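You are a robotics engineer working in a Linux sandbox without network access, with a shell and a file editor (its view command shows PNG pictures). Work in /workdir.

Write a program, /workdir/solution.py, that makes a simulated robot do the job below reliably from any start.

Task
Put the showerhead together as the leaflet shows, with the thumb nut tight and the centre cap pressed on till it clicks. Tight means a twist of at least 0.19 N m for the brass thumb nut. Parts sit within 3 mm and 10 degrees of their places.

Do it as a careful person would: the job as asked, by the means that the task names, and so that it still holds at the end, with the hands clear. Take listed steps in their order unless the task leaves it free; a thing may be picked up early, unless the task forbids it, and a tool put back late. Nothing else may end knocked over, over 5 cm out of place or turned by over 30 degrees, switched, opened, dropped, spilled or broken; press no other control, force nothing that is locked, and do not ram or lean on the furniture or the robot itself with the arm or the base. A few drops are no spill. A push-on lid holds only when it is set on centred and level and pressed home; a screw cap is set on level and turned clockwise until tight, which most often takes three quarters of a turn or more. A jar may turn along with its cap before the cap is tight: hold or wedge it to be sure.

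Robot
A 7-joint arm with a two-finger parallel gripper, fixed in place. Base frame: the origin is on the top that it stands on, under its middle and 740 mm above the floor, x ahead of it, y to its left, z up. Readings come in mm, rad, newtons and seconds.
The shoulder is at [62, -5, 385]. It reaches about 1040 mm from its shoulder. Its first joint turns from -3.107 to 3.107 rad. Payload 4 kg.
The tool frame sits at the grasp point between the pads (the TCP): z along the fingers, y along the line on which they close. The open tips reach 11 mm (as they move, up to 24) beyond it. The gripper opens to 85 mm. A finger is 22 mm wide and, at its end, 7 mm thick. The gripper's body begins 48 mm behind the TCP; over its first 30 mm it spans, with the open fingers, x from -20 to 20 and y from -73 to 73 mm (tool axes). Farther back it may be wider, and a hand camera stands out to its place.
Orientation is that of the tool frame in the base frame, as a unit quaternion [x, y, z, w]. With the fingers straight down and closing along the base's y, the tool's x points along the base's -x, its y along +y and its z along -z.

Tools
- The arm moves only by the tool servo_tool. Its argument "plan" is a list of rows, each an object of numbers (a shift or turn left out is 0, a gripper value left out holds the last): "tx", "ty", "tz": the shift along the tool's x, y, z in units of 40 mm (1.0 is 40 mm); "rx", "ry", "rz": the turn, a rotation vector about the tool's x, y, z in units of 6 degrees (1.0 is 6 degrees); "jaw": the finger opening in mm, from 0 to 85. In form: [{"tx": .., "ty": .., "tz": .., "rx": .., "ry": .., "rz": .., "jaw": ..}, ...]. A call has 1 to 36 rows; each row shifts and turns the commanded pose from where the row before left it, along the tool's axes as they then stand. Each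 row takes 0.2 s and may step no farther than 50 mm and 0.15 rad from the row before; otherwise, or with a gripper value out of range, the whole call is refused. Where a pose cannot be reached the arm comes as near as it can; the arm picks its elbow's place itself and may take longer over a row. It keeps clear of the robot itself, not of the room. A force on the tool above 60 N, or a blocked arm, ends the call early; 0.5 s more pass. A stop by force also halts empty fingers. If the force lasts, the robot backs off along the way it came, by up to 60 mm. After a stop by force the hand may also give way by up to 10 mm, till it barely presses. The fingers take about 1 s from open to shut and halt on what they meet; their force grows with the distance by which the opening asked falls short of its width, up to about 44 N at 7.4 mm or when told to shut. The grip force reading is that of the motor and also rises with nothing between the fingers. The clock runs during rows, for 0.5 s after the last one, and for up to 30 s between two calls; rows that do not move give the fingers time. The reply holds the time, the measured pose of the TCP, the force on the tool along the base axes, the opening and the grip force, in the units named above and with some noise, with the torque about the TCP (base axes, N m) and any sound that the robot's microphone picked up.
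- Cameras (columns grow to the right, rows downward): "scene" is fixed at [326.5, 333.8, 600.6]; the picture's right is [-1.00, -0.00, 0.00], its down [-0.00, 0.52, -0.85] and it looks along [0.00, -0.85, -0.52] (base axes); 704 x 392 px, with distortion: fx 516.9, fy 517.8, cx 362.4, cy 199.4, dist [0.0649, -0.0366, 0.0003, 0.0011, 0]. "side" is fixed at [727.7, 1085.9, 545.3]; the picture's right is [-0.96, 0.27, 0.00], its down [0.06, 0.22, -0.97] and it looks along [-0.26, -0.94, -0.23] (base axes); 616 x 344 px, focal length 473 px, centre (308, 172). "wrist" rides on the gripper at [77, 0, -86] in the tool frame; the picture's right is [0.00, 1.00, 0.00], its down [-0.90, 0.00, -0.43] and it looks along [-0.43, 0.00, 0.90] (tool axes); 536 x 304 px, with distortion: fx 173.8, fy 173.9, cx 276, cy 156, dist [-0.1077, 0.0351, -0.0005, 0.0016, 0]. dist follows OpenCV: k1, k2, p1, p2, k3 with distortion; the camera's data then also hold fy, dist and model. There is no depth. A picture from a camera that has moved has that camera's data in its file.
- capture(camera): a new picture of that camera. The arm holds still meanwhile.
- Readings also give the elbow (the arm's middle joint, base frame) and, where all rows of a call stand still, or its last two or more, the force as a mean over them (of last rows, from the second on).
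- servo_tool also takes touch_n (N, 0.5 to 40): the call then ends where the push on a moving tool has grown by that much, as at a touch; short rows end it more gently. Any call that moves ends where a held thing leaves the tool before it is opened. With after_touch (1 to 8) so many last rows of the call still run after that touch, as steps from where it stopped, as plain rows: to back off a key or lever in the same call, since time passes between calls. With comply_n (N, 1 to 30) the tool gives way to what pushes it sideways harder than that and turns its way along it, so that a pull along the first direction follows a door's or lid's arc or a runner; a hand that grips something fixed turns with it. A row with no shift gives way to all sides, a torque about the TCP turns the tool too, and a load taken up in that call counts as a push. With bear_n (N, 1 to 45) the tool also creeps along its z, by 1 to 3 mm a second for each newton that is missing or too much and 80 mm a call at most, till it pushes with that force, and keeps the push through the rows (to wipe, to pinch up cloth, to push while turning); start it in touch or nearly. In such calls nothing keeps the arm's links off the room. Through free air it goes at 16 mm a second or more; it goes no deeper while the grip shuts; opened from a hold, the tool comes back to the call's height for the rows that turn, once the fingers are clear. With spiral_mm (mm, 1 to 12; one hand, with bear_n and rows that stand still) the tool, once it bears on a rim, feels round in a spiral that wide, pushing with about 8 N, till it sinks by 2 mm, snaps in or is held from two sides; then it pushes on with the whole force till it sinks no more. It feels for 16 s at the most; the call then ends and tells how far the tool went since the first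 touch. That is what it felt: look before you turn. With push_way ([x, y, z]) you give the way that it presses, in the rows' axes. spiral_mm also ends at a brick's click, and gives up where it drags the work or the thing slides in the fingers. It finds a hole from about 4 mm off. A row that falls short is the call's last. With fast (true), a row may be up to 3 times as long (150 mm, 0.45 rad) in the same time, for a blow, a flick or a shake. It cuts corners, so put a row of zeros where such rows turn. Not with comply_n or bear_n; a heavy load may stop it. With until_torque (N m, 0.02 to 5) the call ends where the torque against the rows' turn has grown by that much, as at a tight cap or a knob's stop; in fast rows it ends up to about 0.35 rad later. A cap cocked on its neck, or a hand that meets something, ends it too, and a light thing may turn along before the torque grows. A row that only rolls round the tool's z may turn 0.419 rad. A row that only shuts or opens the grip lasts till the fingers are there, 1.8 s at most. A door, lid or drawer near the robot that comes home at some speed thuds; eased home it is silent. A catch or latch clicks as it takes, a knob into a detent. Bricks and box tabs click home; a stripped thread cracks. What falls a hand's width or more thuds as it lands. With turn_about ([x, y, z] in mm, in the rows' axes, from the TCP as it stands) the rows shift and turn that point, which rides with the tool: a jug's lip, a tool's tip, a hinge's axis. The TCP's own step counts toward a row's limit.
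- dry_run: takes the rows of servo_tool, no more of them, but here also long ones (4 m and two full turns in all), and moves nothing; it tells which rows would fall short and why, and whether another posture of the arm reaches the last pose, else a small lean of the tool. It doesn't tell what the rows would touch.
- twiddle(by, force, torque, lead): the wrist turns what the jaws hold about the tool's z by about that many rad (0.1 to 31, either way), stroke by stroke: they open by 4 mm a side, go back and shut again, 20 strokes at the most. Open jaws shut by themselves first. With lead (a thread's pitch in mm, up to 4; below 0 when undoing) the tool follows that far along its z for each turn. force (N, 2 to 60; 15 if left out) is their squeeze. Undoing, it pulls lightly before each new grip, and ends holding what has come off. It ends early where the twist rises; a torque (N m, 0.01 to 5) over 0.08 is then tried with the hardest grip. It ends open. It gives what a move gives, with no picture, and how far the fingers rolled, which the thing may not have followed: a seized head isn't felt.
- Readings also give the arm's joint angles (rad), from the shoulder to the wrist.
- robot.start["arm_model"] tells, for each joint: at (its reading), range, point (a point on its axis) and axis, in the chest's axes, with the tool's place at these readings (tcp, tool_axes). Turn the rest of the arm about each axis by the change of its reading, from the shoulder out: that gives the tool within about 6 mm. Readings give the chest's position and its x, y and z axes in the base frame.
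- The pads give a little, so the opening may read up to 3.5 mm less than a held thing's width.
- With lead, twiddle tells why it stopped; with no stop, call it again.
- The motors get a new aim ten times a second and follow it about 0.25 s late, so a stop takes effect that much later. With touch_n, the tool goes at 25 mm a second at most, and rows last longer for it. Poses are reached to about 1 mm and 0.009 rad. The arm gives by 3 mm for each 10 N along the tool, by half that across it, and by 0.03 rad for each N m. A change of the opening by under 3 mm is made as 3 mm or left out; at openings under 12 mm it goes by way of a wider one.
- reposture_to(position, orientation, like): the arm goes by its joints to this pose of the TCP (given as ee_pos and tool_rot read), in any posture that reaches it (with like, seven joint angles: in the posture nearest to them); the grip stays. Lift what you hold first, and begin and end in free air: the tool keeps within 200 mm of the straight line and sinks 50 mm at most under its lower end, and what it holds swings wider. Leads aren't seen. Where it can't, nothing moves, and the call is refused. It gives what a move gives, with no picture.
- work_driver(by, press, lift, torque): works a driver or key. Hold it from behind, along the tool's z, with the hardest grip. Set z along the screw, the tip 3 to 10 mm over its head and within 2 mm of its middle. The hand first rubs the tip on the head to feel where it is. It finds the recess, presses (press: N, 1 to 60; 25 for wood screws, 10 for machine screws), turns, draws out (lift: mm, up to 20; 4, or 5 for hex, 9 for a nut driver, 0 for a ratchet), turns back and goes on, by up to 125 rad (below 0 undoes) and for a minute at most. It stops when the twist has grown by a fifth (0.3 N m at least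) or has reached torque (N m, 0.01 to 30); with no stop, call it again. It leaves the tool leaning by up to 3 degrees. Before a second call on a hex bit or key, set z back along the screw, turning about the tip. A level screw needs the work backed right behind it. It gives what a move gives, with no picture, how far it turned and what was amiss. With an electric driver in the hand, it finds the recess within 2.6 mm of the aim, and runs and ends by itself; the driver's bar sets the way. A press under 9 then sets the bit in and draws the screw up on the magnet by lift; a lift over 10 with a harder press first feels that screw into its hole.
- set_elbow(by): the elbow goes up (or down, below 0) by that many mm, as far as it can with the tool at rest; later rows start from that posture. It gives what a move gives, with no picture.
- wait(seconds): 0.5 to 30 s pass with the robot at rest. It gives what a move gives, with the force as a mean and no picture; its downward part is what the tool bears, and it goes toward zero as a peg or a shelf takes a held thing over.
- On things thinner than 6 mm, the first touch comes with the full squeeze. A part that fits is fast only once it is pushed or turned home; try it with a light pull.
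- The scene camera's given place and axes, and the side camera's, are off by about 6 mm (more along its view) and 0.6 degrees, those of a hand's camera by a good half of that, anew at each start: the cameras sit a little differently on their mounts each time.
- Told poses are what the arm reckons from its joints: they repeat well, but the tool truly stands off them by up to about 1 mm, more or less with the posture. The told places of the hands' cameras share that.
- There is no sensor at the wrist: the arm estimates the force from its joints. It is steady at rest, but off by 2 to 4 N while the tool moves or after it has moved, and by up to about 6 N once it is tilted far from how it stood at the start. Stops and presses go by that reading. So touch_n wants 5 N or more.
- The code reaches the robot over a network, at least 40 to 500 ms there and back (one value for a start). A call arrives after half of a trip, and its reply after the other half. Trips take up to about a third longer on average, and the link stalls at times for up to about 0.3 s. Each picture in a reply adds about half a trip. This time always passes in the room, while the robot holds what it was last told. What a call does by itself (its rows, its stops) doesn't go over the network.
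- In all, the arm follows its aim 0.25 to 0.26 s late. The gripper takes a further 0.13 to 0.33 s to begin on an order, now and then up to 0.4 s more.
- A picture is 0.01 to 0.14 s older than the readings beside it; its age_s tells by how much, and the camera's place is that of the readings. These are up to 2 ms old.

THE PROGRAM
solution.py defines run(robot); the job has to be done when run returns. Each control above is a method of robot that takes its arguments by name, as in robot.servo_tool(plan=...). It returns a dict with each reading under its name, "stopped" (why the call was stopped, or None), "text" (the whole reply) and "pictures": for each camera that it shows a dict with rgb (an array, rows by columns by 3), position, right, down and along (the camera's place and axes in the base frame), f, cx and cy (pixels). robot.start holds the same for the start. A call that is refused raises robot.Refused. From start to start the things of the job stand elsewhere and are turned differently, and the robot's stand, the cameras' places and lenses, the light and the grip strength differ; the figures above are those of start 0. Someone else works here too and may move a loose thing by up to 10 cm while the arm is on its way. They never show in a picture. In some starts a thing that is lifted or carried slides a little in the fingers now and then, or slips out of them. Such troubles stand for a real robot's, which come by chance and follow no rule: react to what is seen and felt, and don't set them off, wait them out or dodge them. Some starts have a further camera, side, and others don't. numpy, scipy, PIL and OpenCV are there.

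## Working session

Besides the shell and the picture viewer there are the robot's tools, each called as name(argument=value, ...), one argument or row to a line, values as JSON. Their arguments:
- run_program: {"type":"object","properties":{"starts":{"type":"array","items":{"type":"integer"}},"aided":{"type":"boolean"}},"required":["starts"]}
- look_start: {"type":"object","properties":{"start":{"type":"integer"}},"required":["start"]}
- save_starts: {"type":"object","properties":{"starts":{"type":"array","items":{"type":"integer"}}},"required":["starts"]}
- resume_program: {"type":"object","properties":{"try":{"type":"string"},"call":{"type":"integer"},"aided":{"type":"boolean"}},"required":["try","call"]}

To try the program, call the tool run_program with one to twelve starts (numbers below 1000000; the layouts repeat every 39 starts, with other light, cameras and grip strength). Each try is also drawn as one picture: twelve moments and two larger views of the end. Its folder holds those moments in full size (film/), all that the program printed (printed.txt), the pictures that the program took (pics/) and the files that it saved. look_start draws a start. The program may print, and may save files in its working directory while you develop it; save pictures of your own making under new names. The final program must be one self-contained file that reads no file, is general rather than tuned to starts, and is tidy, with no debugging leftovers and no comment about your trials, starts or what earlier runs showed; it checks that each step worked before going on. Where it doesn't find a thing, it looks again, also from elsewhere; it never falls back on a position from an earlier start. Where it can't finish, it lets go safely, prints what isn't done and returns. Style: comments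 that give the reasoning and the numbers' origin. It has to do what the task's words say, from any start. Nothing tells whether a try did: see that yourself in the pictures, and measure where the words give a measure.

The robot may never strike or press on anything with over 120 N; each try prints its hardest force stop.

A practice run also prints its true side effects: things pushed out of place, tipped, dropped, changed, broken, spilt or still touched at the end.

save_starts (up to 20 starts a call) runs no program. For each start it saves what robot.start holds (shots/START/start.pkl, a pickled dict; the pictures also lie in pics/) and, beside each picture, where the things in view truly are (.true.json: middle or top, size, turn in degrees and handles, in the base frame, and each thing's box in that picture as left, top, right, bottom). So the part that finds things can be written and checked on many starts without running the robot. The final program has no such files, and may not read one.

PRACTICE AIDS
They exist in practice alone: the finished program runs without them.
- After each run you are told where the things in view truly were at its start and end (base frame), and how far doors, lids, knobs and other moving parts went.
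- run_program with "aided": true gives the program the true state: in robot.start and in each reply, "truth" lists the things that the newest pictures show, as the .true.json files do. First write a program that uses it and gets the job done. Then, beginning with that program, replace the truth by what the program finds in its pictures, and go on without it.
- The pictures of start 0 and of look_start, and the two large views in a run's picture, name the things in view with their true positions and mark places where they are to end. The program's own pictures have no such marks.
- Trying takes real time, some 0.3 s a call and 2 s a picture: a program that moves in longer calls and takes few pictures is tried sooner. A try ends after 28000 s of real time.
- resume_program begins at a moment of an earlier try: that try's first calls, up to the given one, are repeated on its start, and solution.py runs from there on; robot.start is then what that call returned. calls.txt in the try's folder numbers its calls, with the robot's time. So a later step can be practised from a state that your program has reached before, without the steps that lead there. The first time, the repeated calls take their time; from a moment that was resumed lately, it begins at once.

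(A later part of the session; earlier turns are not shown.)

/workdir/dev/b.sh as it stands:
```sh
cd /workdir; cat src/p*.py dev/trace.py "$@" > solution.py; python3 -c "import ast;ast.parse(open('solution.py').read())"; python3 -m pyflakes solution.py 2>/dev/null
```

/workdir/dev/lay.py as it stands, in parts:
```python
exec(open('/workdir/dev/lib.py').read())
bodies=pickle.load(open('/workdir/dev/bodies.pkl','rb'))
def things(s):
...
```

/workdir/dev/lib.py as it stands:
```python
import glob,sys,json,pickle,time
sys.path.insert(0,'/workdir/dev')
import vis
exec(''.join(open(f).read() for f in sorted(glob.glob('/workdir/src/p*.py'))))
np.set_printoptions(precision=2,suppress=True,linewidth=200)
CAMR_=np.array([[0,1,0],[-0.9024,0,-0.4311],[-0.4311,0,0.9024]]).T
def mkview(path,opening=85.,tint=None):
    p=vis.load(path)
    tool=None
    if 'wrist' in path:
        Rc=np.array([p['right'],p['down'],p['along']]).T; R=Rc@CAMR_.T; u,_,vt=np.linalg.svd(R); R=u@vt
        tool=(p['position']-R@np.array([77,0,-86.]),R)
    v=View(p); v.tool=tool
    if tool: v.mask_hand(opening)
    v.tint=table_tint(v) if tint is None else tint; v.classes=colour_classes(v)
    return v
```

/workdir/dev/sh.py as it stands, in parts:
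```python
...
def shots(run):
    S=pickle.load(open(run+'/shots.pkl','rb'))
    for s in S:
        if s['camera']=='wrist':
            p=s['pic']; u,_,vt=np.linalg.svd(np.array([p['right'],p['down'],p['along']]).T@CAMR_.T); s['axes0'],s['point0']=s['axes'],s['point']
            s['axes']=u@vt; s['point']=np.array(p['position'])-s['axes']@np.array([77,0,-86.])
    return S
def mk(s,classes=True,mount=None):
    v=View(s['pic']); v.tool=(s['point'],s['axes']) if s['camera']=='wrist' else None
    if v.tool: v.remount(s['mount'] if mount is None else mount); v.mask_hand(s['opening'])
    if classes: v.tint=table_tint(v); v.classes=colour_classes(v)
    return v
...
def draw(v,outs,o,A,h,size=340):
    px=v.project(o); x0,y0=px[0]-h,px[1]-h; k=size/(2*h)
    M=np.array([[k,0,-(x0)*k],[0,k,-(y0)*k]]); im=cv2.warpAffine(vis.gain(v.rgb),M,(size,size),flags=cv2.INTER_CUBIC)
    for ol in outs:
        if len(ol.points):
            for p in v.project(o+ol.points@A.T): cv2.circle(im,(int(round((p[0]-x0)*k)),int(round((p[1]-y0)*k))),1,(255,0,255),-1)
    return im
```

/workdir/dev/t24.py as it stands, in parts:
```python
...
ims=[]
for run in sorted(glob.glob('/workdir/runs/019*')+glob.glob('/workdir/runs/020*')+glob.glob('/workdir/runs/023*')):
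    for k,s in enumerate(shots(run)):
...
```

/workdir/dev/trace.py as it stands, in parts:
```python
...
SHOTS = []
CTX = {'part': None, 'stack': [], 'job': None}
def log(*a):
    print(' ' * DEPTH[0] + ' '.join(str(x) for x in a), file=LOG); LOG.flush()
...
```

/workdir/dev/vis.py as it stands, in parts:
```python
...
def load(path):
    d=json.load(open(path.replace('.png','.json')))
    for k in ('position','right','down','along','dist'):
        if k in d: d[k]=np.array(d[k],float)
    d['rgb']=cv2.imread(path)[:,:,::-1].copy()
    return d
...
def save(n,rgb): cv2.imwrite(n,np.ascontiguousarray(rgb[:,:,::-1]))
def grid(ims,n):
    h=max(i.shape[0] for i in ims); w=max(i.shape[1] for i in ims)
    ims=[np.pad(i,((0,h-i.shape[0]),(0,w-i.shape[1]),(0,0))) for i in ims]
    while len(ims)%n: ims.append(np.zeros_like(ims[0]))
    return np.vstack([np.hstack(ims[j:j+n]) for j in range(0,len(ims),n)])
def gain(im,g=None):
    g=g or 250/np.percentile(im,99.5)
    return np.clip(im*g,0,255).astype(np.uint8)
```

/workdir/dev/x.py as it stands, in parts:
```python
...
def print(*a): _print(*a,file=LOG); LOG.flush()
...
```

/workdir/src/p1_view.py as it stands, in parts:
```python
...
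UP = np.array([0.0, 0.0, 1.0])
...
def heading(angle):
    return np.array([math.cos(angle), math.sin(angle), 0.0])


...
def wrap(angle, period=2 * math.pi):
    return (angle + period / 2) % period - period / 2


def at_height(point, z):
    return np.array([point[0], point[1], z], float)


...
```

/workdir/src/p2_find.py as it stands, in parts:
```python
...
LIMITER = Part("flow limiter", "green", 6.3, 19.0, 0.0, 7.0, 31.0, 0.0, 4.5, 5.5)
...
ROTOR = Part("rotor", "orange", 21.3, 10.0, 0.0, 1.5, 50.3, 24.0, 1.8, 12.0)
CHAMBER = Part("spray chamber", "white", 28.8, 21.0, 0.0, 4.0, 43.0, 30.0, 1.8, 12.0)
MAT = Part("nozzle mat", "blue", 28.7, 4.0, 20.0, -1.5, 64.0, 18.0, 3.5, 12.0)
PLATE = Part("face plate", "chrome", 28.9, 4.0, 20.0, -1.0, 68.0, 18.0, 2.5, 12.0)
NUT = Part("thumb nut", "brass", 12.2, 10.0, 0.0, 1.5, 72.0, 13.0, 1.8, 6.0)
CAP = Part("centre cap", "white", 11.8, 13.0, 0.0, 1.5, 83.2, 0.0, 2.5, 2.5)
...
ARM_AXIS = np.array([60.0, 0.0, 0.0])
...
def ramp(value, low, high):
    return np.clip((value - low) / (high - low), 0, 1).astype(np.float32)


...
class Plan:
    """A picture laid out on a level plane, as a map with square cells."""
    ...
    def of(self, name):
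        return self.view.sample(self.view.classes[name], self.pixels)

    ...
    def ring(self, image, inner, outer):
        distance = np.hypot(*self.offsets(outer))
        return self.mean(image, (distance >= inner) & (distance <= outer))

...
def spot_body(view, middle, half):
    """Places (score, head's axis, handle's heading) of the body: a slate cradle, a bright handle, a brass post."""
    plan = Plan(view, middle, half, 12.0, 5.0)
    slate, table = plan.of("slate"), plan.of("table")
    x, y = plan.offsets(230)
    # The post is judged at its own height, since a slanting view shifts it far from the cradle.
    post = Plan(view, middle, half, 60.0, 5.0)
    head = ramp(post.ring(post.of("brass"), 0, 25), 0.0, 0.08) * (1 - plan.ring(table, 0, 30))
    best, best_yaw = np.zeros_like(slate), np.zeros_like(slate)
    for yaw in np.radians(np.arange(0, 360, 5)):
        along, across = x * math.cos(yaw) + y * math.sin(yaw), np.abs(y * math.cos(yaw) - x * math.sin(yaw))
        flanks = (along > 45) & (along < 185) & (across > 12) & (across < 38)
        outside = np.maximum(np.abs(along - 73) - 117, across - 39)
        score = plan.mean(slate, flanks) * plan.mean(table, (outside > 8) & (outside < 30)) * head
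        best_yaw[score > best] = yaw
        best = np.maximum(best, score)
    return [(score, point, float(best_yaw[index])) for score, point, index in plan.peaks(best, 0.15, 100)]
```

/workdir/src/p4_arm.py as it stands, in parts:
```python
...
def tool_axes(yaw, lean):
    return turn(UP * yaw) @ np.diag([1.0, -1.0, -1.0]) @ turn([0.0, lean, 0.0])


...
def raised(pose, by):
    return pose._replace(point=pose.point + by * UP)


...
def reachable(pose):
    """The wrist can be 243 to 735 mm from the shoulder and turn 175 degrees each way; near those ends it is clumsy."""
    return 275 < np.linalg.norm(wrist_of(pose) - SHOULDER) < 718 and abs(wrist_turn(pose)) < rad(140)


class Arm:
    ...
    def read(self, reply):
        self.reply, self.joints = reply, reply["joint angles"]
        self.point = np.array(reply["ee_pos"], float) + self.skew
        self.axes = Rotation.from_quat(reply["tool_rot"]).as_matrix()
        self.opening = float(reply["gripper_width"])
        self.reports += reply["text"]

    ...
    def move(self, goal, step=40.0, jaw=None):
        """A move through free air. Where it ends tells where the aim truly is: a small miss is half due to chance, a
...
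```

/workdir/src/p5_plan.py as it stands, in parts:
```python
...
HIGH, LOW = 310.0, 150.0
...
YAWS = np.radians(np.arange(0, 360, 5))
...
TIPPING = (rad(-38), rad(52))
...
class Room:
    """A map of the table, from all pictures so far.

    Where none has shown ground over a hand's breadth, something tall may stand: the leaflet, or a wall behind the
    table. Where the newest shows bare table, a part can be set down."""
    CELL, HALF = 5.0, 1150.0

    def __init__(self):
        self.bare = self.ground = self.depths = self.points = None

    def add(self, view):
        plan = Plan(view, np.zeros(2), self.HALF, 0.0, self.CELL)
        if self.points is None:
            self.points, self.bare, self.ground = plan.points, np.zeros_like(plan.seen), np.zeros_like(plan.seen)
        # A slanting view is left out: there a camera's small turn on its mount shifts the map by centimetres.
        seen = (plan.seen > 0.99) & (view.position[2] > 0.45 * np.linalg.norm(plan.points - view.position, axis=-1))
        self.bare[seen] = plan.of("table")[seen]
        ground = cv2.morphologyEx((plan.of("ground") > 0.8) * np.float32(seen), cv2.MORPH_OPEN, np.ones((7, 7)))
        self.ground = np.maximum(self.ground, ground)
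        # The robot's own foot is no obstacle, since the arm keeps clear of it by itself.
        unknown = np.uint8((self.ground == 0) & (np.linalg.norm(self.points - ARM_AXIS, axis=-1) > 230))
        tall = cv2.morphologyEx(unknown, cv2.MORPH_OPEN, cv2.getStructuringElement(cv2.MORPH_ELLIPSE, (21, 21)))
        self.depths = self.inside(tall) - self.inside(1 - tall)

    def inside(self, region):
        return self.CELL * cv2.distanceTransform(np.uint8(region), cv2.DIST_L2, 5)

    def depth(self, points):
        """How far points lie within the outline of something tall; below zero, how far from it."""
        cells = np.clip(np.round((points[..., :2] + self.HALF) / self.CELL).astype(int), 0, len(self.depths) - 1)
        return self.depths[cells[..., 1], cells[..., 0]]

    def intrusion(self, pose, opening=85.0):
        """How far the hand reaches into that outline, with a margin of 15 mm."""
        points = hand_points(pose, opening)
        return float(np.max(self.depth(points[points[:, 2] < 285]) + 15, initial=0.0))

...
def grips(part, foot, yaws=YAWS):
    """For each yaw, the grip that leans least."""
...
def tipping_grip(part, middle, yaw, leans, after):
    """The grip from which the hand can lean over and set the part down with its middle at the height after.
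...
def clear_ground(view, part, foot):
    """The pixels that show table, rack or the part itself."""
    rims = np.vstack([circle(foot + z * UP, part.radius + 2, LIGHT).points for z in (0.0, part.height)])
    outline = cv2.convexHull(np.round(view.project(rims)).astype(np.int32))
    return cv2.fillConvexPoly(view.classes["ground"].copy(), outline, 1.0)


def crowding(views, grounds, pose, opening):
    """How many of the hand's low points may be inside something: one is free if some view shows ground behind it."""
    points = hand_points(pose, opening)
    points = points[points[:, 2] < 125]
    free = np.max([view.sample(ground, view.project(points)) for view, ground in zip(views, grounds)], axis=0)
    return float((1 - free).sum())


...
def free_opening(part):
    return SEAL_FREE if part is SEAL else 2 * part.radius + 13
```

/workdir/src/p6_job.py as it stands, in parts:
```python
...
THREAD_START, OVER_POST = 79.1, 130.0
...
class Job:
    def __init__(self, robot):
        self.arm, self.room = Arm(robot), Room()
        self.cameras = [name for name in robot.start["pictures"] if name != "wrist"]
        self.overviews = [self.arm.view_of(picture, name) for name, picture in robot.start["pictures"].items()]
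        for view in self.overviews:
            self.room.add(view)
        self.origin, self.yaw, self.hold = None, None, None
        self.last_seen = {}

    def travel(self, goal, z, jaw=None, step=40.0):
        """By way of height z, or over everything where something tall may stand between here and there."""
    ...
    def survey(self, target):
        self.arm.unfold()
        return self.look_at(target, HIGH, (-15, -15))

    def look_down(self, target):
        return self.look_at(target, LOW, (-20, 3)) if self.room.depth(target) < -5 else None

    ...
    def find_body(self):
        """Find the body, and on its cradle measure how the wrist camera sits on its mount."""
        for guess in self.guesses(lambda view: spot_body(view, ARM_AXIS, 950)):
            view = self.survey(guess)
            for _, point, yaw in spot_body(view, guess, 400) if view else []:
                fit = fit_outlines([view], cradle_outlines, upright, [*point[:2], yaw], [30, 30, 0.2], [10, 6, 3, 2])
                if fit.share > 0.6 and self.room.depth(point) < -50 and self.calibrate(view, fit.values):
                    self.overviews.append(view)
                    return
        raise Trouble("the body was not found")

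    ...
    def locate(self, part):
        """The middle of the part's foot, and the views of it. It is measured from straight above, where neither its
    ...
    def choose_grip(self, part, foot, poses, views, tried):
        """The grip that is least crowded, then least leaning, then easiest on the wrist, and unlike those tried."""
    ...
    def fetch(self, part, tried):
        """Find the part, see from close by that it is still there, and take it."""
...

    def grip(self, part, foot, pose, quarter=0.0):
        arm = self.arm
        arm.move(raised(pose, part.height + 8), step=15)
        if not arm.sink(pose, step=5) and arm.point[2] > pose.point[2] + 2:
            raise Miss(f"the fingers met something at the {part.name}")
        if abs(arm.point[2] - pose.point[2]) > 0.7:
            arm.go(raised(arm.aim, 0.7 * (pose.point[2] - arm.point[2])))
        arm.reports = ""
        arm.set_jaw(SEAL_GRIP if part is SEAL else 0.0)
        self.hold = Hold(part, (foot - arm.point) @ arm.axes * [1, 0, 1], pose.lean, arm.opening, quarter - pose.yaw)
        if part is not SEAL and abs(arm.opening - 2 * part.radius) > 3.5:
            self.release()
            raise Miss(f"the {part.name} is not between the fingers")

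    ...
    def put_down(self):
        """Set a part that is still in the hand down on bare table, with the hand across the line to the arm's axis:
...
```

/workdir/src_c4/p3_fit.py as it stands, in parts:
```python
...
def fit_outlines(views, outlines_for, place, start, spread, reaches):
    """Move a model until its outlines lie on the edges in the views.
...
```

View /workdir/dev/o.png

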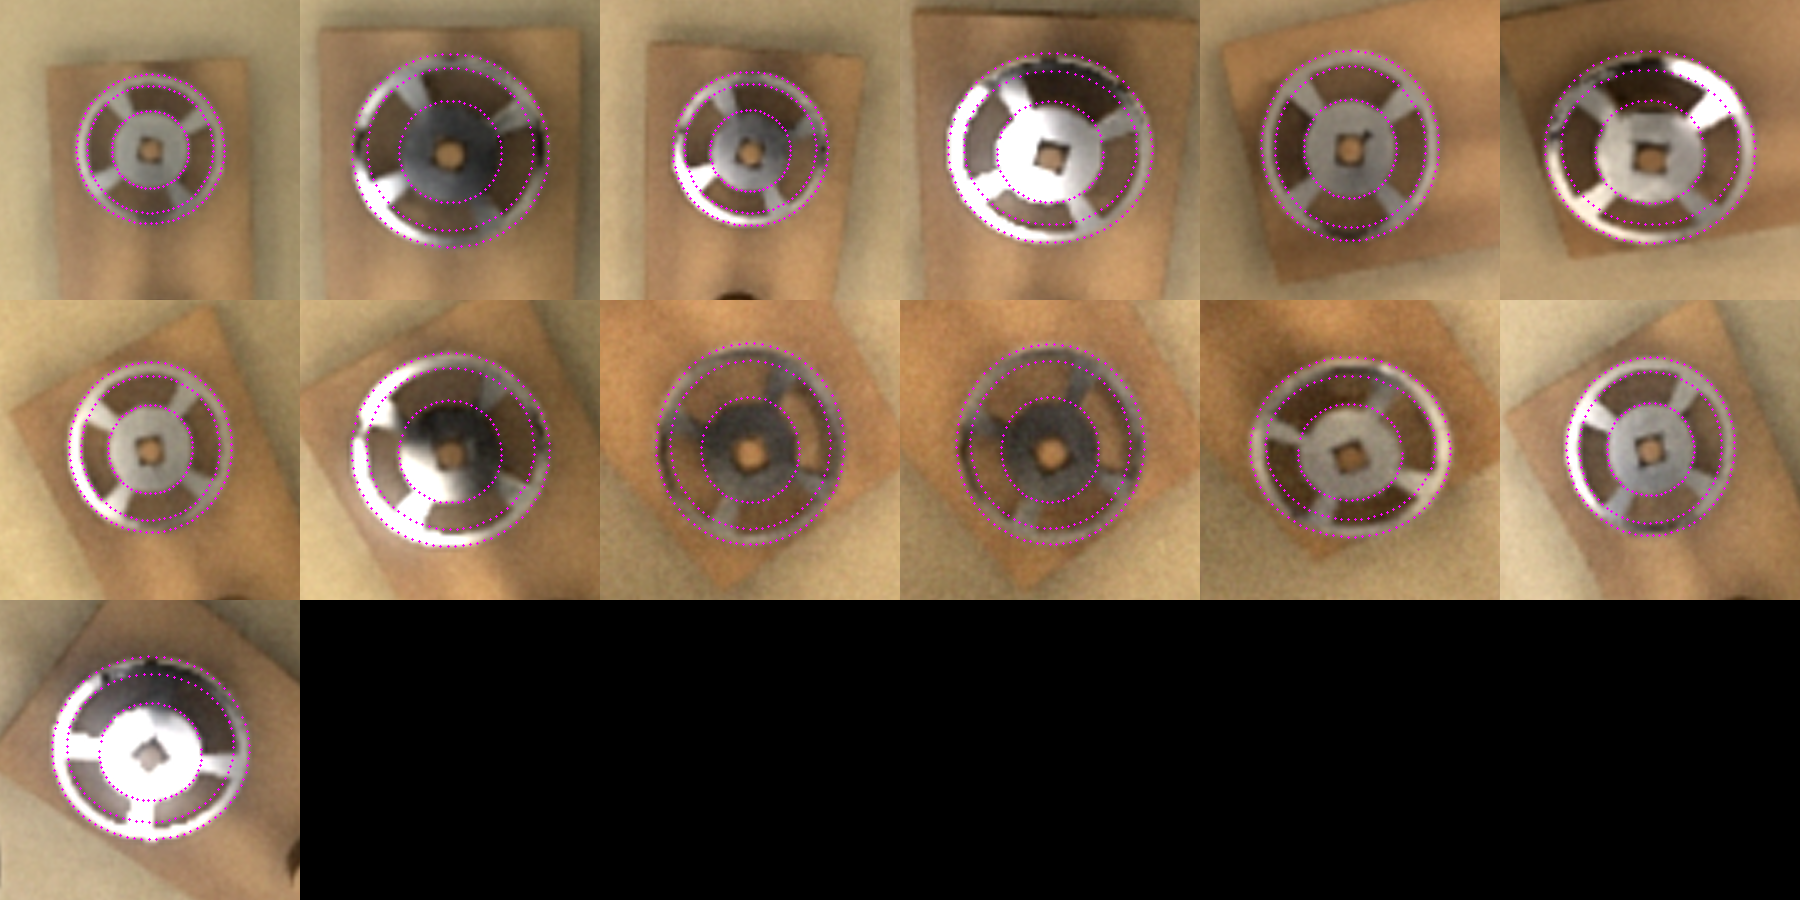

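```bash
cd /workdir && python3 - <<'E'
def sub(path, old, new, count=1):
    s=open(path).read(); assert s.count(old)>=1, (path, old); open(path,'w').write(s.replace(old,new,count))
sub('src/p6_job.py','''        self.last_seen = {}
''','''        self.last_seen, self.tops = {}, {}
''')
sub('src/p6_job.py','''    def grip(self, part, foot, pose, quarter=0.0):''','''    def set_right(self, part, middle, top, views, tried):
        """Move a fallen part to bare table. If a leaning hand has room, tip its top up by a quarter turn on the way."""
        arm, foot, opening = self.arm, at_height(middle, 0.0), free_opening(part)
        lying = top is not None and abs(top[2]) < 0.5
        ways = [math.atan2(top[1], top[0])] if lying else YAWS
        after, shape = (part.height / 2, part._replace(height=2 * part.radius)) if lying else (part.radius, part)
        grounds = [clear_ground(view, shape, foot) for view in views]
        poses = [tipping_grip(part, middle, way + about, leans, after)
                 for way in ways for about, leans in ((0.0, TIPPING), (math.pi, TIPPING[::-1])) if top is not None]
        poses = [pose for pose in poses if reachable(pose) and reachable(raised(pose, OVER_POST))
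                 and crowding(views, grounds, pose, opening) < 1 and not self.room.intrusion(pose, opening)]
        plain = grips(shape, foot, [ways[0], ways[0] + math.pi] if lying else YAWS)
        pose = self.choose_grip(shape, foot, poses or plain, views, tried)
        self.travel(raised(pose, 45), LOW, jaw=opening)
        self.grip(shape, foot, pose)
        self.hold, axes = self.hold._replace(part=part), arm.axes
        if poses:
            lean = sum(TIPPING) - pose.lean
            self.hold = self.hold._replace(lean=lean, foot=(middle - arm.point) @ axes - after * tool_axes(0, lean)[2])
        arm.move(raised(arm.aim, 15), step=8)
        self.put_down()
        if top is not None:
            self.tops[part] = arm.axes @ axes.T @ top

    def grip(self, part, foot, pose, quarter=0.0):''')
E
cat > dev/x_tip.py <<'E'


def _run(robot):
    job = Job(robot); job.find_body()
    def seen(part):
        high = job.survey(job.last_seen[part])
        t = [x for x in SHOTS[-1]['truth'] if part.name in x['name']]
        p = np.array(t[0]['centre']) if t else job.last_seen[part]
        low = job.look_down(p)
        t = [x for x in SHOTS[-1]['truth'] if part.name in x['name']][0]
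        log('STATE', part.name, t)
        return np.array(t['centre']), t['tilt'], [high, low]
    for part in (LIMITER, CAP, NUT, ROTOR, CHAMBER, MAT, PLATE):
        CTX['part'] = part
        try:
            if part.rest:
                job.fetch(part, []); job.arm.move(raised(job.arm.aim, 15), step=8); job.put_down()
            else:
                job.last_seen[part] = job.locate(part)[0]
            for k in range(4):
                c, tilt, views = seen(part)
                if tilt > 170: break
                if 60 < tilt < 120:
                    top = at_height(job.tops[part], 0); top /= np.linalg.norm(top)
                    job.set_right(part, at_height(c, part.radius), top, views, [])
                else:
                    job.set_right(part, at_height(c, part.height / 2), -UP, views, [])
        except Trouble as e:
            log('TROUBLE', e); job.put_down()
E
sh dev/b.sh dev/x_tip.py
```

```text
(no output)
```

run_program(
  starts=[14],
  aided=true,
)

```text
start 14: the program crashed; ended at 46 s after 23 calls; force stops 0; side effects: none; picture: runs/026_start14/film.png
truly, at the start (base frame, mm): green flow limiter middle [411.0, 238.0, 10.0], turned -150.0 degrees; black seal middle [727.0, 160.0, 20.0], turned 143.0 degrees; orange rotor middle [527.0, 285.0, 5.0], turned -24.0 degrees; white spray chamber middle [613.0, -4.0, 11.0], turned -109.0 degrees; blue nozzle mat middle [789.0, 113.0, 25.0], turned 163.0 degrees; chrome face plate middle [851.0, 66.0, 22.0], turned 128.0 degrees; brass thumb nut middle [571.0, 214.0, 5.0], turned -174.0 degrees; white centre cap middle [511.0, 183.0, 7.0], turned -22.0 degrees
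truly, at the end (base frame, mm): green flow limiter middle [411.0, 238.0, 10.0], turned -150.0 degrees; black seal middle [727.0, 160.0, 20.0], turned 143.0 degrees; orange rotor middle [527.0, 285.0, 5.0], turned -24.0 degrees; white spray chamber middle [613.0, -4.0, 11.0], turned -109.0 degrees; blue nozzle mat middle [789.0, 113.0, 25.0], turned 163.0 degrees; chrome face plate middle [851.0, 66.0, 22.0], turned 128.0 degrees; brass thumb nut middle [571.0, 214.0, 5.0], turned -174.0 degrees; white centre cap middle [511.0, 183.0, 7.0], turned -22.0 degrees
Traceback (most recent call last):
  File "solution.py", line 1273, in run
    spy = Spy(robot); _run(spy)
                      ~~~~^^^^^
  File "solution.py", line 1283, in _run
    job = Job(robot); job.find_body()
                      ~~~~~~~~~~~~~^^
  File "solution.py", line 1234, in g
    r = f(*a, **k)
  File "solution.py", line 896, in find_body
    raise Trouble("the body was not found")
<run_path>.Trouble: the body was not found
```

```bash
cd /workdir && cat runs/026_start14/log.txt | cut -c1-170 | head -50; python3 - <<'E'
exec(open('/workdir/dev/sh.py').read())
ims=[]
for run in ('026_start14',):
    r=Room()
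    for f in sorted(glob.glob(f'/workdir/shots/14/pics/*.png')): r.add(mkview(f))
    for x in shots('/workdir/runs/'+run)[:1]: v=mk(x); r.add(v); ims.append(vis.gain(v.rgb))
    im=np.stack([np.clip(128+r.depths,0,255),r.ground*150,r.bare*200],-1).astype(np.uint8)[::-1]
    ims.append(im)
    print(r.depth(np.array([610,107,0.])))
    print([ (sc,p,y,fit_outlines([v], cradle_outlines, upright, [*p[:2], y], [30, 30, 0.2], [10, 6, 3, 2])) for sc,p,y in spot_body(v,np.array([610,107,0.]),400)])
vis.save('/workdir/dev/o.png',vis.grid(ims,2))
E
```

```text
> find_body 
 #1 t5 servo1 [327.54 440.36 311.02] F [-0.7 -1.9  0. ] Tz 0.04 w 85.3 g 0.1 J3 -0.14 J7 2.05 e740   
 #2 t10 servo23 [635.54 115.46 310.02] F [-0.9 -2.3  0.9] Tz -0.09 w 85.3 g 0.0 J3 0.61 J7 0.27 e681   
 #3 shot0 wrist 
 #4 t13 servo3 [725.46  72.48 310.19] F [ 0.4 -0.5 -1.4] Tz -0.09 w 85.3 g 0.1 J3 0.58 J7 0.15 e600   
 #5 shot1 wrist 
 #6 shot2 scene 
 #7 shot3 side 
 #8 t19 servo3 [760.63 -19.23 309.97] F [-0.4 -2.5 -0.9] Tz -0.07 w 85.3 g 0.1 J3 0.58 J7 0.19 e615   
 #9 shot4 wrist 
 #10 shot5 scene 
 #11 shot6 side 
 #12 t26 servo9 [404.46  -6.22 309.39] F [ 0.1 -1.3  1.8] Tz 0.02 w 85.3 g 0.1 J3 0.74 J7 0.23 e793   
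 #13 shot7 wrist 
 #14 t29 servo9 [692.72 199.24 310.1 ] F [-0.4 -1.4  0.8] Tz 0.15 w 85.3 g 0.0 J3 0.52 J7 0.15 e611   
 #15 shot8 wrist 
 #16 t33 servo10 [300.84 224.21 309.81] F [-0.8 -1.5  0. ] Tz -0.03 w 85.3 g 0.0 J3 0.44 J7 0.11 e799   
 #17 shot9 wrist 
 #18 shot10 scene 
 #19 shot11 side 
 #20 t41 servo7 [ 44.19 328.75 310.05] F [ 1.2 -1.7  0.3] Tz 0.03 w 85.3 g 0.0 J3 0.04 J7 0.03 e800   
 #21 shot12 wrist 
 #22 t45 servo12 [496.29 348.74 309.95] F [ 1.2 -1.5  0.9] Tz 0.03 w 85.3 g 0.1 J3 0.40 J7 0.18 e711   
 #23 shot13 wrist 
!  find_body Trouble('the body was not found')
Traceback (most recent call last):
  File "solution.py", line 1273, in run
    spy = Spy(robot); _run(spy)
                      ~~~~^^^^^
  File "solution.py", line 1283, in _run
    job = Job(robot); job.find_body()
                      ~~~~~~~~~~~~~^^
  File "solution.py", line 1234, in g
    r = f(*a, **k)
  File "solution.py", line 896, in find_body
    raise Trouble("the body was not found")
<run_path>.Trouble: the body was not found

-31.968998
[(0.20912158489227295, array([610., 117.,  12.]), 4.1015238761901855, Fit(values=array([601.22, 103.22,   4.1 ]), share=0.9230769230769231, error=0.15856288379064687))]
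```

View /workdir/dev/o.png

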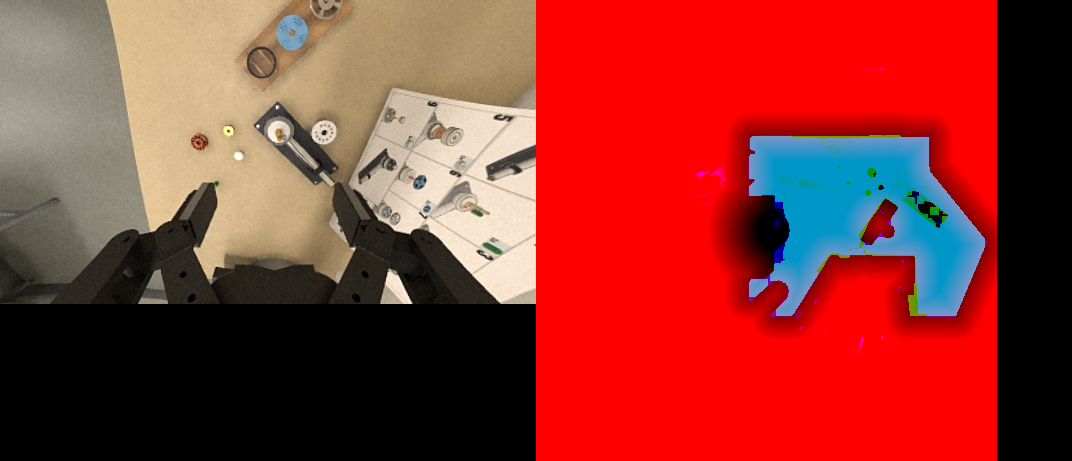

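```bash
cd /workdir && cat > dev/t25.py <<'E'
exec(open('/workdir/dev/sh.py').read())
bodies=pickle.load(open('/workdir/dev/bodies.pkl','rb')); ims=[]
for run in sorted(glob.glob('/workdir/runs/019*')+glob.glob('/workdir/runs/020*')+glob.glob('/workdir/runs/023*')+glob.glob('/workdir/runs/026*')):
    st=int(run.split('start')[1]); B=bodies[st][0]
    s=[x for x in shots(run) if x['camera']=='wrist'][0]; v=mk(s)
    F=spot_body(v,B,400)
    if not F: print(run,'none'); continue
    sc,p,y=F[0]; f=fit_outlines([v], cradle_outlines, upright, [*p[:2], y], [30, 30, 0.2], [10, 6, 3, 2]); o=at_height(f.values,0)
    out=[]
    for c in (o,o+146*heading(f.values[2])):
        post=Plan(v,c,60,60.,5.); out.append(post.ring(post.of('brass'),0,25)[12,12])
        pl=Plan(v,c,60,38.,2.); out.append(pl.ring(pl.of('slate'),20,33)[30,30])
    print(run[-12:],[round(x[0],2) for x in F],np.array(out),round(f.share,2))
    ims.append(draw(v,[],o+50*UP,None,35,240)); v.rgb=np.repeat(v.classes['brass'][...,None],3,2)*250+1; v.rgb[:20]=250; ims.append(draw(v,[],o+50*UP,None,35,240))
vis.save('/workdir/dev/o.png',vis.grid(ims,8))
E
python3 dev/t25.py
```

```text
s/019_start4 [0.18] [0.02 0.01 0.   0.49] 0.99
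s/020_start0 [0.3] [ 0.04  0.   -0.    0.44] 0.98
/020_start13 [0.28, 0.23] [0.03 0.   0.   0.62] 0.91
/020_start14 [0.36] [0.03 0.03 0.   0.43] 0.89
s/020_start9 [0.29, 0.2] [0.03 0.02 0.   0.42] 1.0
/023_start13 [0.31, 0.21] [ 0.03  0.   -0.    0.63] 0.92
/workdir/runs/023_start25 none
/workdir/runs/023_start37 none
s/023_start9 [0.38, 0.2] [ 0.05  0.02 -0.    0.41] 0.99
/026_start14 [0.23] [0.02 0.03 0.   0.48] 0.92
```

View /workdir/dev/o.png

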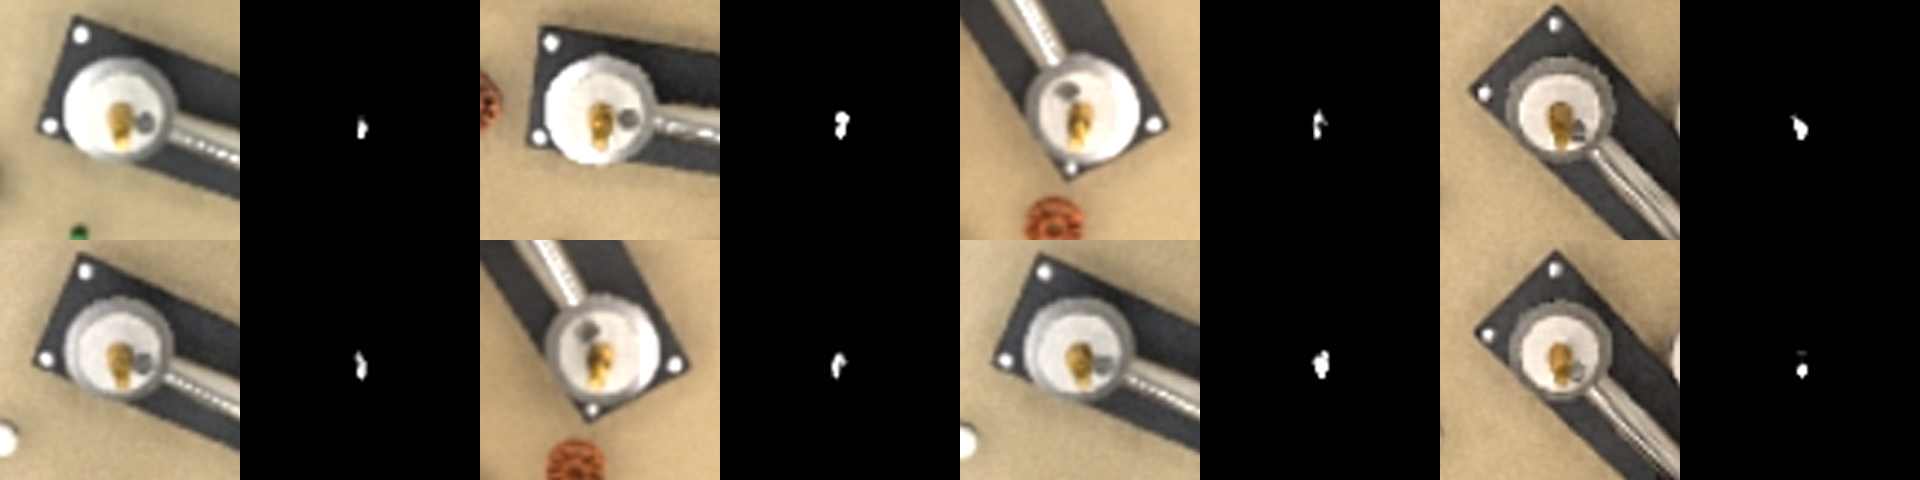

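```bash
cd /workdir && python3 - <<'E'
def sub(path, old, new, count=1):
    s=open(path).read(); assert s.count(old)>=1, (path, old); open(path,'w').write(s.replace(old,new,count))
sub('src/p2_find.py','''    # The post is judged at its own height, since a slanting view shifts it far from the cradle.
    post = Plan(view, middle, half, 60.0, 5.0)
    head = ramp(post.ring(post.of("brass"), 0, 25), 0.0, 0.08) * (1 - plan.ring(table, 0, 30))
''','''    # Head and post are judged at their own heights, since a slanting view shifts them far from the cradle.
    disc, post = Plan(view, middle, half, 38.0, 5.0), Plan(view, middle, half, 60.0, 5.0)
    head = ramp(disc.ring(disc.of("slate") + disc.of("table"), 12, 30), 0.5, 0.15)
    head *= 0.4 + 0.6 * ramp(post.ring(post.of("brass"), 0, 25), 0.0, 0.04)
''')
sub('src/p2_find.py','''a slate cradle, a bright handle, a brass post''','''a slate cradle, a bright head, a brass post''')
sub('src/p5_plan.py','''        tall = cv2.morphologyEx(unknown, cv2.MORPH_OPEN, cv2.getStructuringElement(cv2.MORPH_ELLIPSE, (21, 21)))
''','''        # Tall is what holds a circle of 160 mm, as the leaflet does and the cradle does not, and its corners.
        tall = unknown * (self.inside(self.inside(unknown) < 80) < 110)
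''')
sub('src/p5_plan.py','Where none has shown ground over a hand\'s breadth','Where none has shown ground over a wide area')
sub('src/p6_job.py','self.room.depth(point) < -50 and','self.room.depth(point) < 0 and')
E
cat > dev/t26.py <<'E'
exec(open('/workdir/dev/sh.py').read())
bodies=pickle.load(open('/workdir/dev/bodies.pkl','rb'))
def rep(F,st):
    B,y=bodies[st]
    return ' '.join(('T' if np.linalg.norm((p-B)[:2])<45 and abs(wrap(a-y))<.4 else 'f%.0f:'%np.linalg.norm((p-B)[:2]))+'%.2f'%sc for sc,p,a in F[:3])
for run in sorted(glob.glob('/workdir/runs/019*')+glob.glob('/workdir/runs/020*')+glob.glob('/workdir/runs/023*')+glob.glob('/workdir/runs/026*')):
    st=int(run.split('start')[1])
    s=[x for x in shots(run) if x['camera']=='wrist'][0]
    print(run[-12:],rep(spot_body(mk(s),bodies[st][0],400),st))
for st in range(39):
    print(st,' | '.join(f[-9:-4]+' '+rep(spot_body(mkview(f),ARM_AXIS,950),st) for f in sorted(glob.glob(f'/workdir/shots/{st}/pics/*.png'))))
E
time python3 dev/t26.py
```

```text
s/019_start4 T0.55
s/020_start0 T0.66
/020_start13 T0.66 f289:0.17
/020_start14 T0.75 f240:0.22
s/020_start9 T0.66
/023_start13 T0.70 f289:0.17
/023_start25 T0.31
/023_start37 T0.45
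s/023_start9 T0.79
/026_start14 T0.59 f239:0.21
0 scene T0.49 f663:0.19 f418:0.18 | _side T0.37 f110:0.24 | wrist 
1 scene T0.71 f140:0.19 | _side T0.46 f87:0.17 f207:0.16 | wrist T0.37
2 scene T0.63 f133:0.23 | _side T0.47 f141:0.29 f502:0.16 | wrist T0.81 f194:0.22 f179:0.16
3 scene T0.77 f100:0.22 | _side T0.46 f115:0.30 f323:0.22 | wrist T0.54 f149:0.20
4 scene T0.71 f125:0.22 | _side T0.49 f104:0.30 f429:0.28 | wrist T0.76 f494:0.19
5 scene T0.50 f132:0.24 | _side T0.44 | wrist T0.79 f127:0.16
6 scene T0.64 f140:0.23 | _side T0.48 f90:0.21 | wrist T0.63 f123:0.17
7 scene T0.45 f119:0.24 | _side T0.49 | wrist T0.33 f153:0.19 f142:0.16
8 scene T0.78 | _side T0.51 f446:0.18 f236:0.17 | wrist T0.80 f170:0.24
9 scene T0.80 f624:0.15 | _side T0.52 f100:0.23 f340:0.16 | wrist T0.32 f258:0.26 f406:0.20
10 scene T0.71 f145:0.17 | _side T0.45 | wrist T0.68
11 scene T0.71 f641:0.16 | _side T0.48 f135:0.23 f220:0.19 | wrist T0.44 f390:0.15
12 scene T0.80 | _side T0.51 f462:0.17 f551:0.16 | wrist T0.43
13 scene T0.43 f127:0.24 | _side T0.47 f132:0.34 f197:0.30 | wrist T0.71
14 scene T0.73 | _side T0.54 f96:0.27 f124:0.24 | wrist T0.20
15 scene T0.77 | _side T0.47 f81:0.29 | wrist T0.49 f299:0.17
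16 scene T0.73 f151:0.19 | _side T0.49 f110:0.24 | wrist T0.63
17 scene T0.82 | _side T0.51 f107:0.20 f215:0.15 | wrist 
18 scene T0.64 f121:0.18 | _side T0.55 f101:0.27 f331:0.20 | wrist T0.36 f152:0.21
19 scene T0.75 f443:0.20 f294:0.18 | _side T0.47 f160:0.28 | wrist T0.64
20 scene T0.68 f151:0.19 | _side f57:0.46 f149:0.26 f442:0.15 | wrist T0.59
21 scene T0.68 f138:0.17 | _side T0.49 f113:0.16 | wrist T0.28 f378:0.20
22 scene T0.71 | _side T0.48 f136:0.26 | wrist T0.70
23 scene T0.63 f162:0.17 | _side T0.36 f78:0.31 f311:0.29 | wrist T0.78 f246:0.23 f127:0.16
24 scene T0.82 f157:0.26 f757:0.15 | _side T0.46 f140:0.29 | wrist T0.22 f783:0.22 f709:0.19
25 scene T0.72 f146:0.17 | _side T0.44 | wrist T0.46 f202:0.24
26 scene T0.81 | _side T0.30 f138:0.27 f121:0.23 | wrist 
27 scene T0.68 f256:0.16 | _side T0.47 f108:0.26 | wrist T0.77
28 scene T0.44 f100:0.29 f219:0.20 | _side T0.43 f183:0.22 f406:0.16 | wrist T0.25 f99:0.15
29 scene T0.65 f249:0.17 f600:0.15 | _side T0.39 f110:0.28 f484:0.16 | wrist 
30 scene T0.68 f125:0.18 | _side T0.49 f90:0.29 | wrist T0.83 f235:0.26
31 scene T0.83 f166:0.28 | _side T0.44 f131:0.28 | wrist T0.61 f219:0.28
32 scene T0.83 f146:0.19 | _side T0.52 f62:0.30 f117:0.21 | wrist T0.73
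33 scene T0.74 f146:0.19 | _side T0.47 f108:0.28 f445:0.19 | wrist T0.64 f366:0.15
34 scene T0.76 f442:0.18 f351:0.16 | _side T0.46 f667:0.15 | wrist T0.72
35 scene T0.72 | _side T0.44 f68:0.35 f388:0.19 | wrist 
36 scene T0.81 f445:0.17 f639:0.16 | _side T0.50 f95:0.28 f230:0.15 | wrist T0.38 f401:0.16
37 scene T0.53 f105:0.21 | _side T0.60 f149:0.22 | wrist T0.57 f252:0.18
38 scene T0.74 | _side T0.50 f131:0.29 f457:0.16 | wrist T0.62 f293:0.18
real	2m46.887s
user	2m44.311s
sys	0m2.142s
```

```bash
cd /workdir && sh dev/b.sh dev/x_tip.py
```

```text
(no output)
```

run_program(
  starts=[14],
  aided=true,
)

```text
start 14: the program crashed; ended at 132 s after 87 calls; force stops 0; side effects: hs cap is still touched; picture: runs/027_start14/film.png
truly, at the start (base frame, mm): green flow limiter middle [411.0, 238.0, 10.0], turned -150.0 degrees; black seal middle [727.0, 160.0, 20.0], turned 143.0 degrees; orange rotor middle [527.0, 285.0, 5.0], turned -24.0 degrees; white spray chamber middle [613.0, -4.0, 11.0], turned -109.0 degrees; blue nozzle mat middle [789.0, 113.0, 25.0], turned 163.0 degrees; chrome face plate middle [851.0, 66.0, 22.0], turned 128.0 degrees; brass thumb nut middle [571.0, 214.0, 5.0], turned -174.0 degrees; white centre cap middle [511.0, 183.0, 7.0], turned -22.0 degrees
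truly, at the end (base frame, mm): green flow limiter middle [332.0, 289.0, 7.0], turned -128.0 degrees; black seal middle [727.0, 160.0, 20.0], turned 143.0 degrees; orange rotor middle [527.0, 285.0, 5.0], turned -24.0 degrees; white spray chamber middle [613.0, -4.0, 11.0], turned -109.0 degrees; blue nozzle mat middle [789.0, 113.0, 25.0], turned 163.0 degrees; chrome face plate middle [851.0, 66.0, 22.0], turned 128.0 degrees; brass thumb nut middle [571.0, 214.0, 5.0], turned -174.0 degrees; white centre cap middle [390.0, 138.0, 122.0], turned -89.0 degrees; leaflet middle [529.0, -220.0, 133.0], turned 179.0 degrees; oak peg board middle [789.0, 113.0, 13.0], turned 143.0 degrees
Traceback (most recent call last):
  File "solution.py", line 1308, in _run
    job.set_right(part, at_height(c, part.height / 2), -UP, views, [])
    ~~~~~~~~~~~~~^^^^^^^^^^^^^^^^^^^^^^^^^^^^^^^^^^^^^^^^^^^^^^^^^^^^^
  File "solution.py", line 1236, in g
    r = f(*a, **k)
  File "solution.py", line 998, in set_right
    self.put_down()
    ~~~~~~~~~~~~~^^
  File "solution.py", line 1236, in g
    r = f(*a, **k)
  File "solution.py", line 1044, in put_down
    self.travel(raised(pose, 30), OVER_POST + 10, step=25)
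    ~~~~~~~~~~~^^^^^^^^^^^^^^^^^^^^^^^^^^^^^^^^^^^^^^^^^^^
  File "solution.py", line 843, in travel
    arm.travel(goal, z, jaw, step)
    ~~~~~~~~~~^^^^^^^^^^^^^^^^^^^^
  File "solution.py", line 598, in travel
    self.move(goal._replace(point=at_height(goal.point, z)), step, jaw)
    ~~~~~~~~~^^^^^^^^^^^^^^^^^^^^^^^^^^^^^^^^^^^^^^^^^^^^^^^^^^^^^^^^^^
  File "solution.py", line 588, in move
    raise Miss("the arm does not reach its pose")
<run_path>.Miss: the arm does not reach its pose

During handling of the above exception, another exception occurred:

Traceback (most recent call last):
  File "solution.py", line 1275, in run
    spy = Spy(robot); _run(spy)
                      ~~~~^^^^^
  File "solution.py", line 1310, in _run
    log('TROUBLE', e); job.put_down()
                       ~~~~~~~~~~~~^^
  File "solution.py", line 1236, in g
    r = f(*a, **k)
  File "solution.py", line 1044, in put_down
    self.travel(raised(pose, 30), OVER_POST + 10, step=25)
    ~~~~~~~~~~~^^^^^^^^^^^^^^^^^^^^^^^^^^^^^^^^^^^^^^^^^^^
  File "solution.py", line 843, in travel
    arm.travel(goal, z, jaw, step)
    ~~~~~~~~~~^^^^^^^^^^^^^^^^^^^^
  File "solution.py", line 598, in travel
    self.move(goal._replace(point=at_height(goal.point, z)), step, jaw)
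    ~~~~~~~~~^^^^^^^^^^^^^^^^^^^^^^^^^^^^^^^^^^^^^^^^^^^^^^^^^^^^^^^^^^
  File "solution.py", line 588, in move
    raise Miss("the arm does not reach its pose")
<run_path>.Miss: the arm does not reach its pose
```

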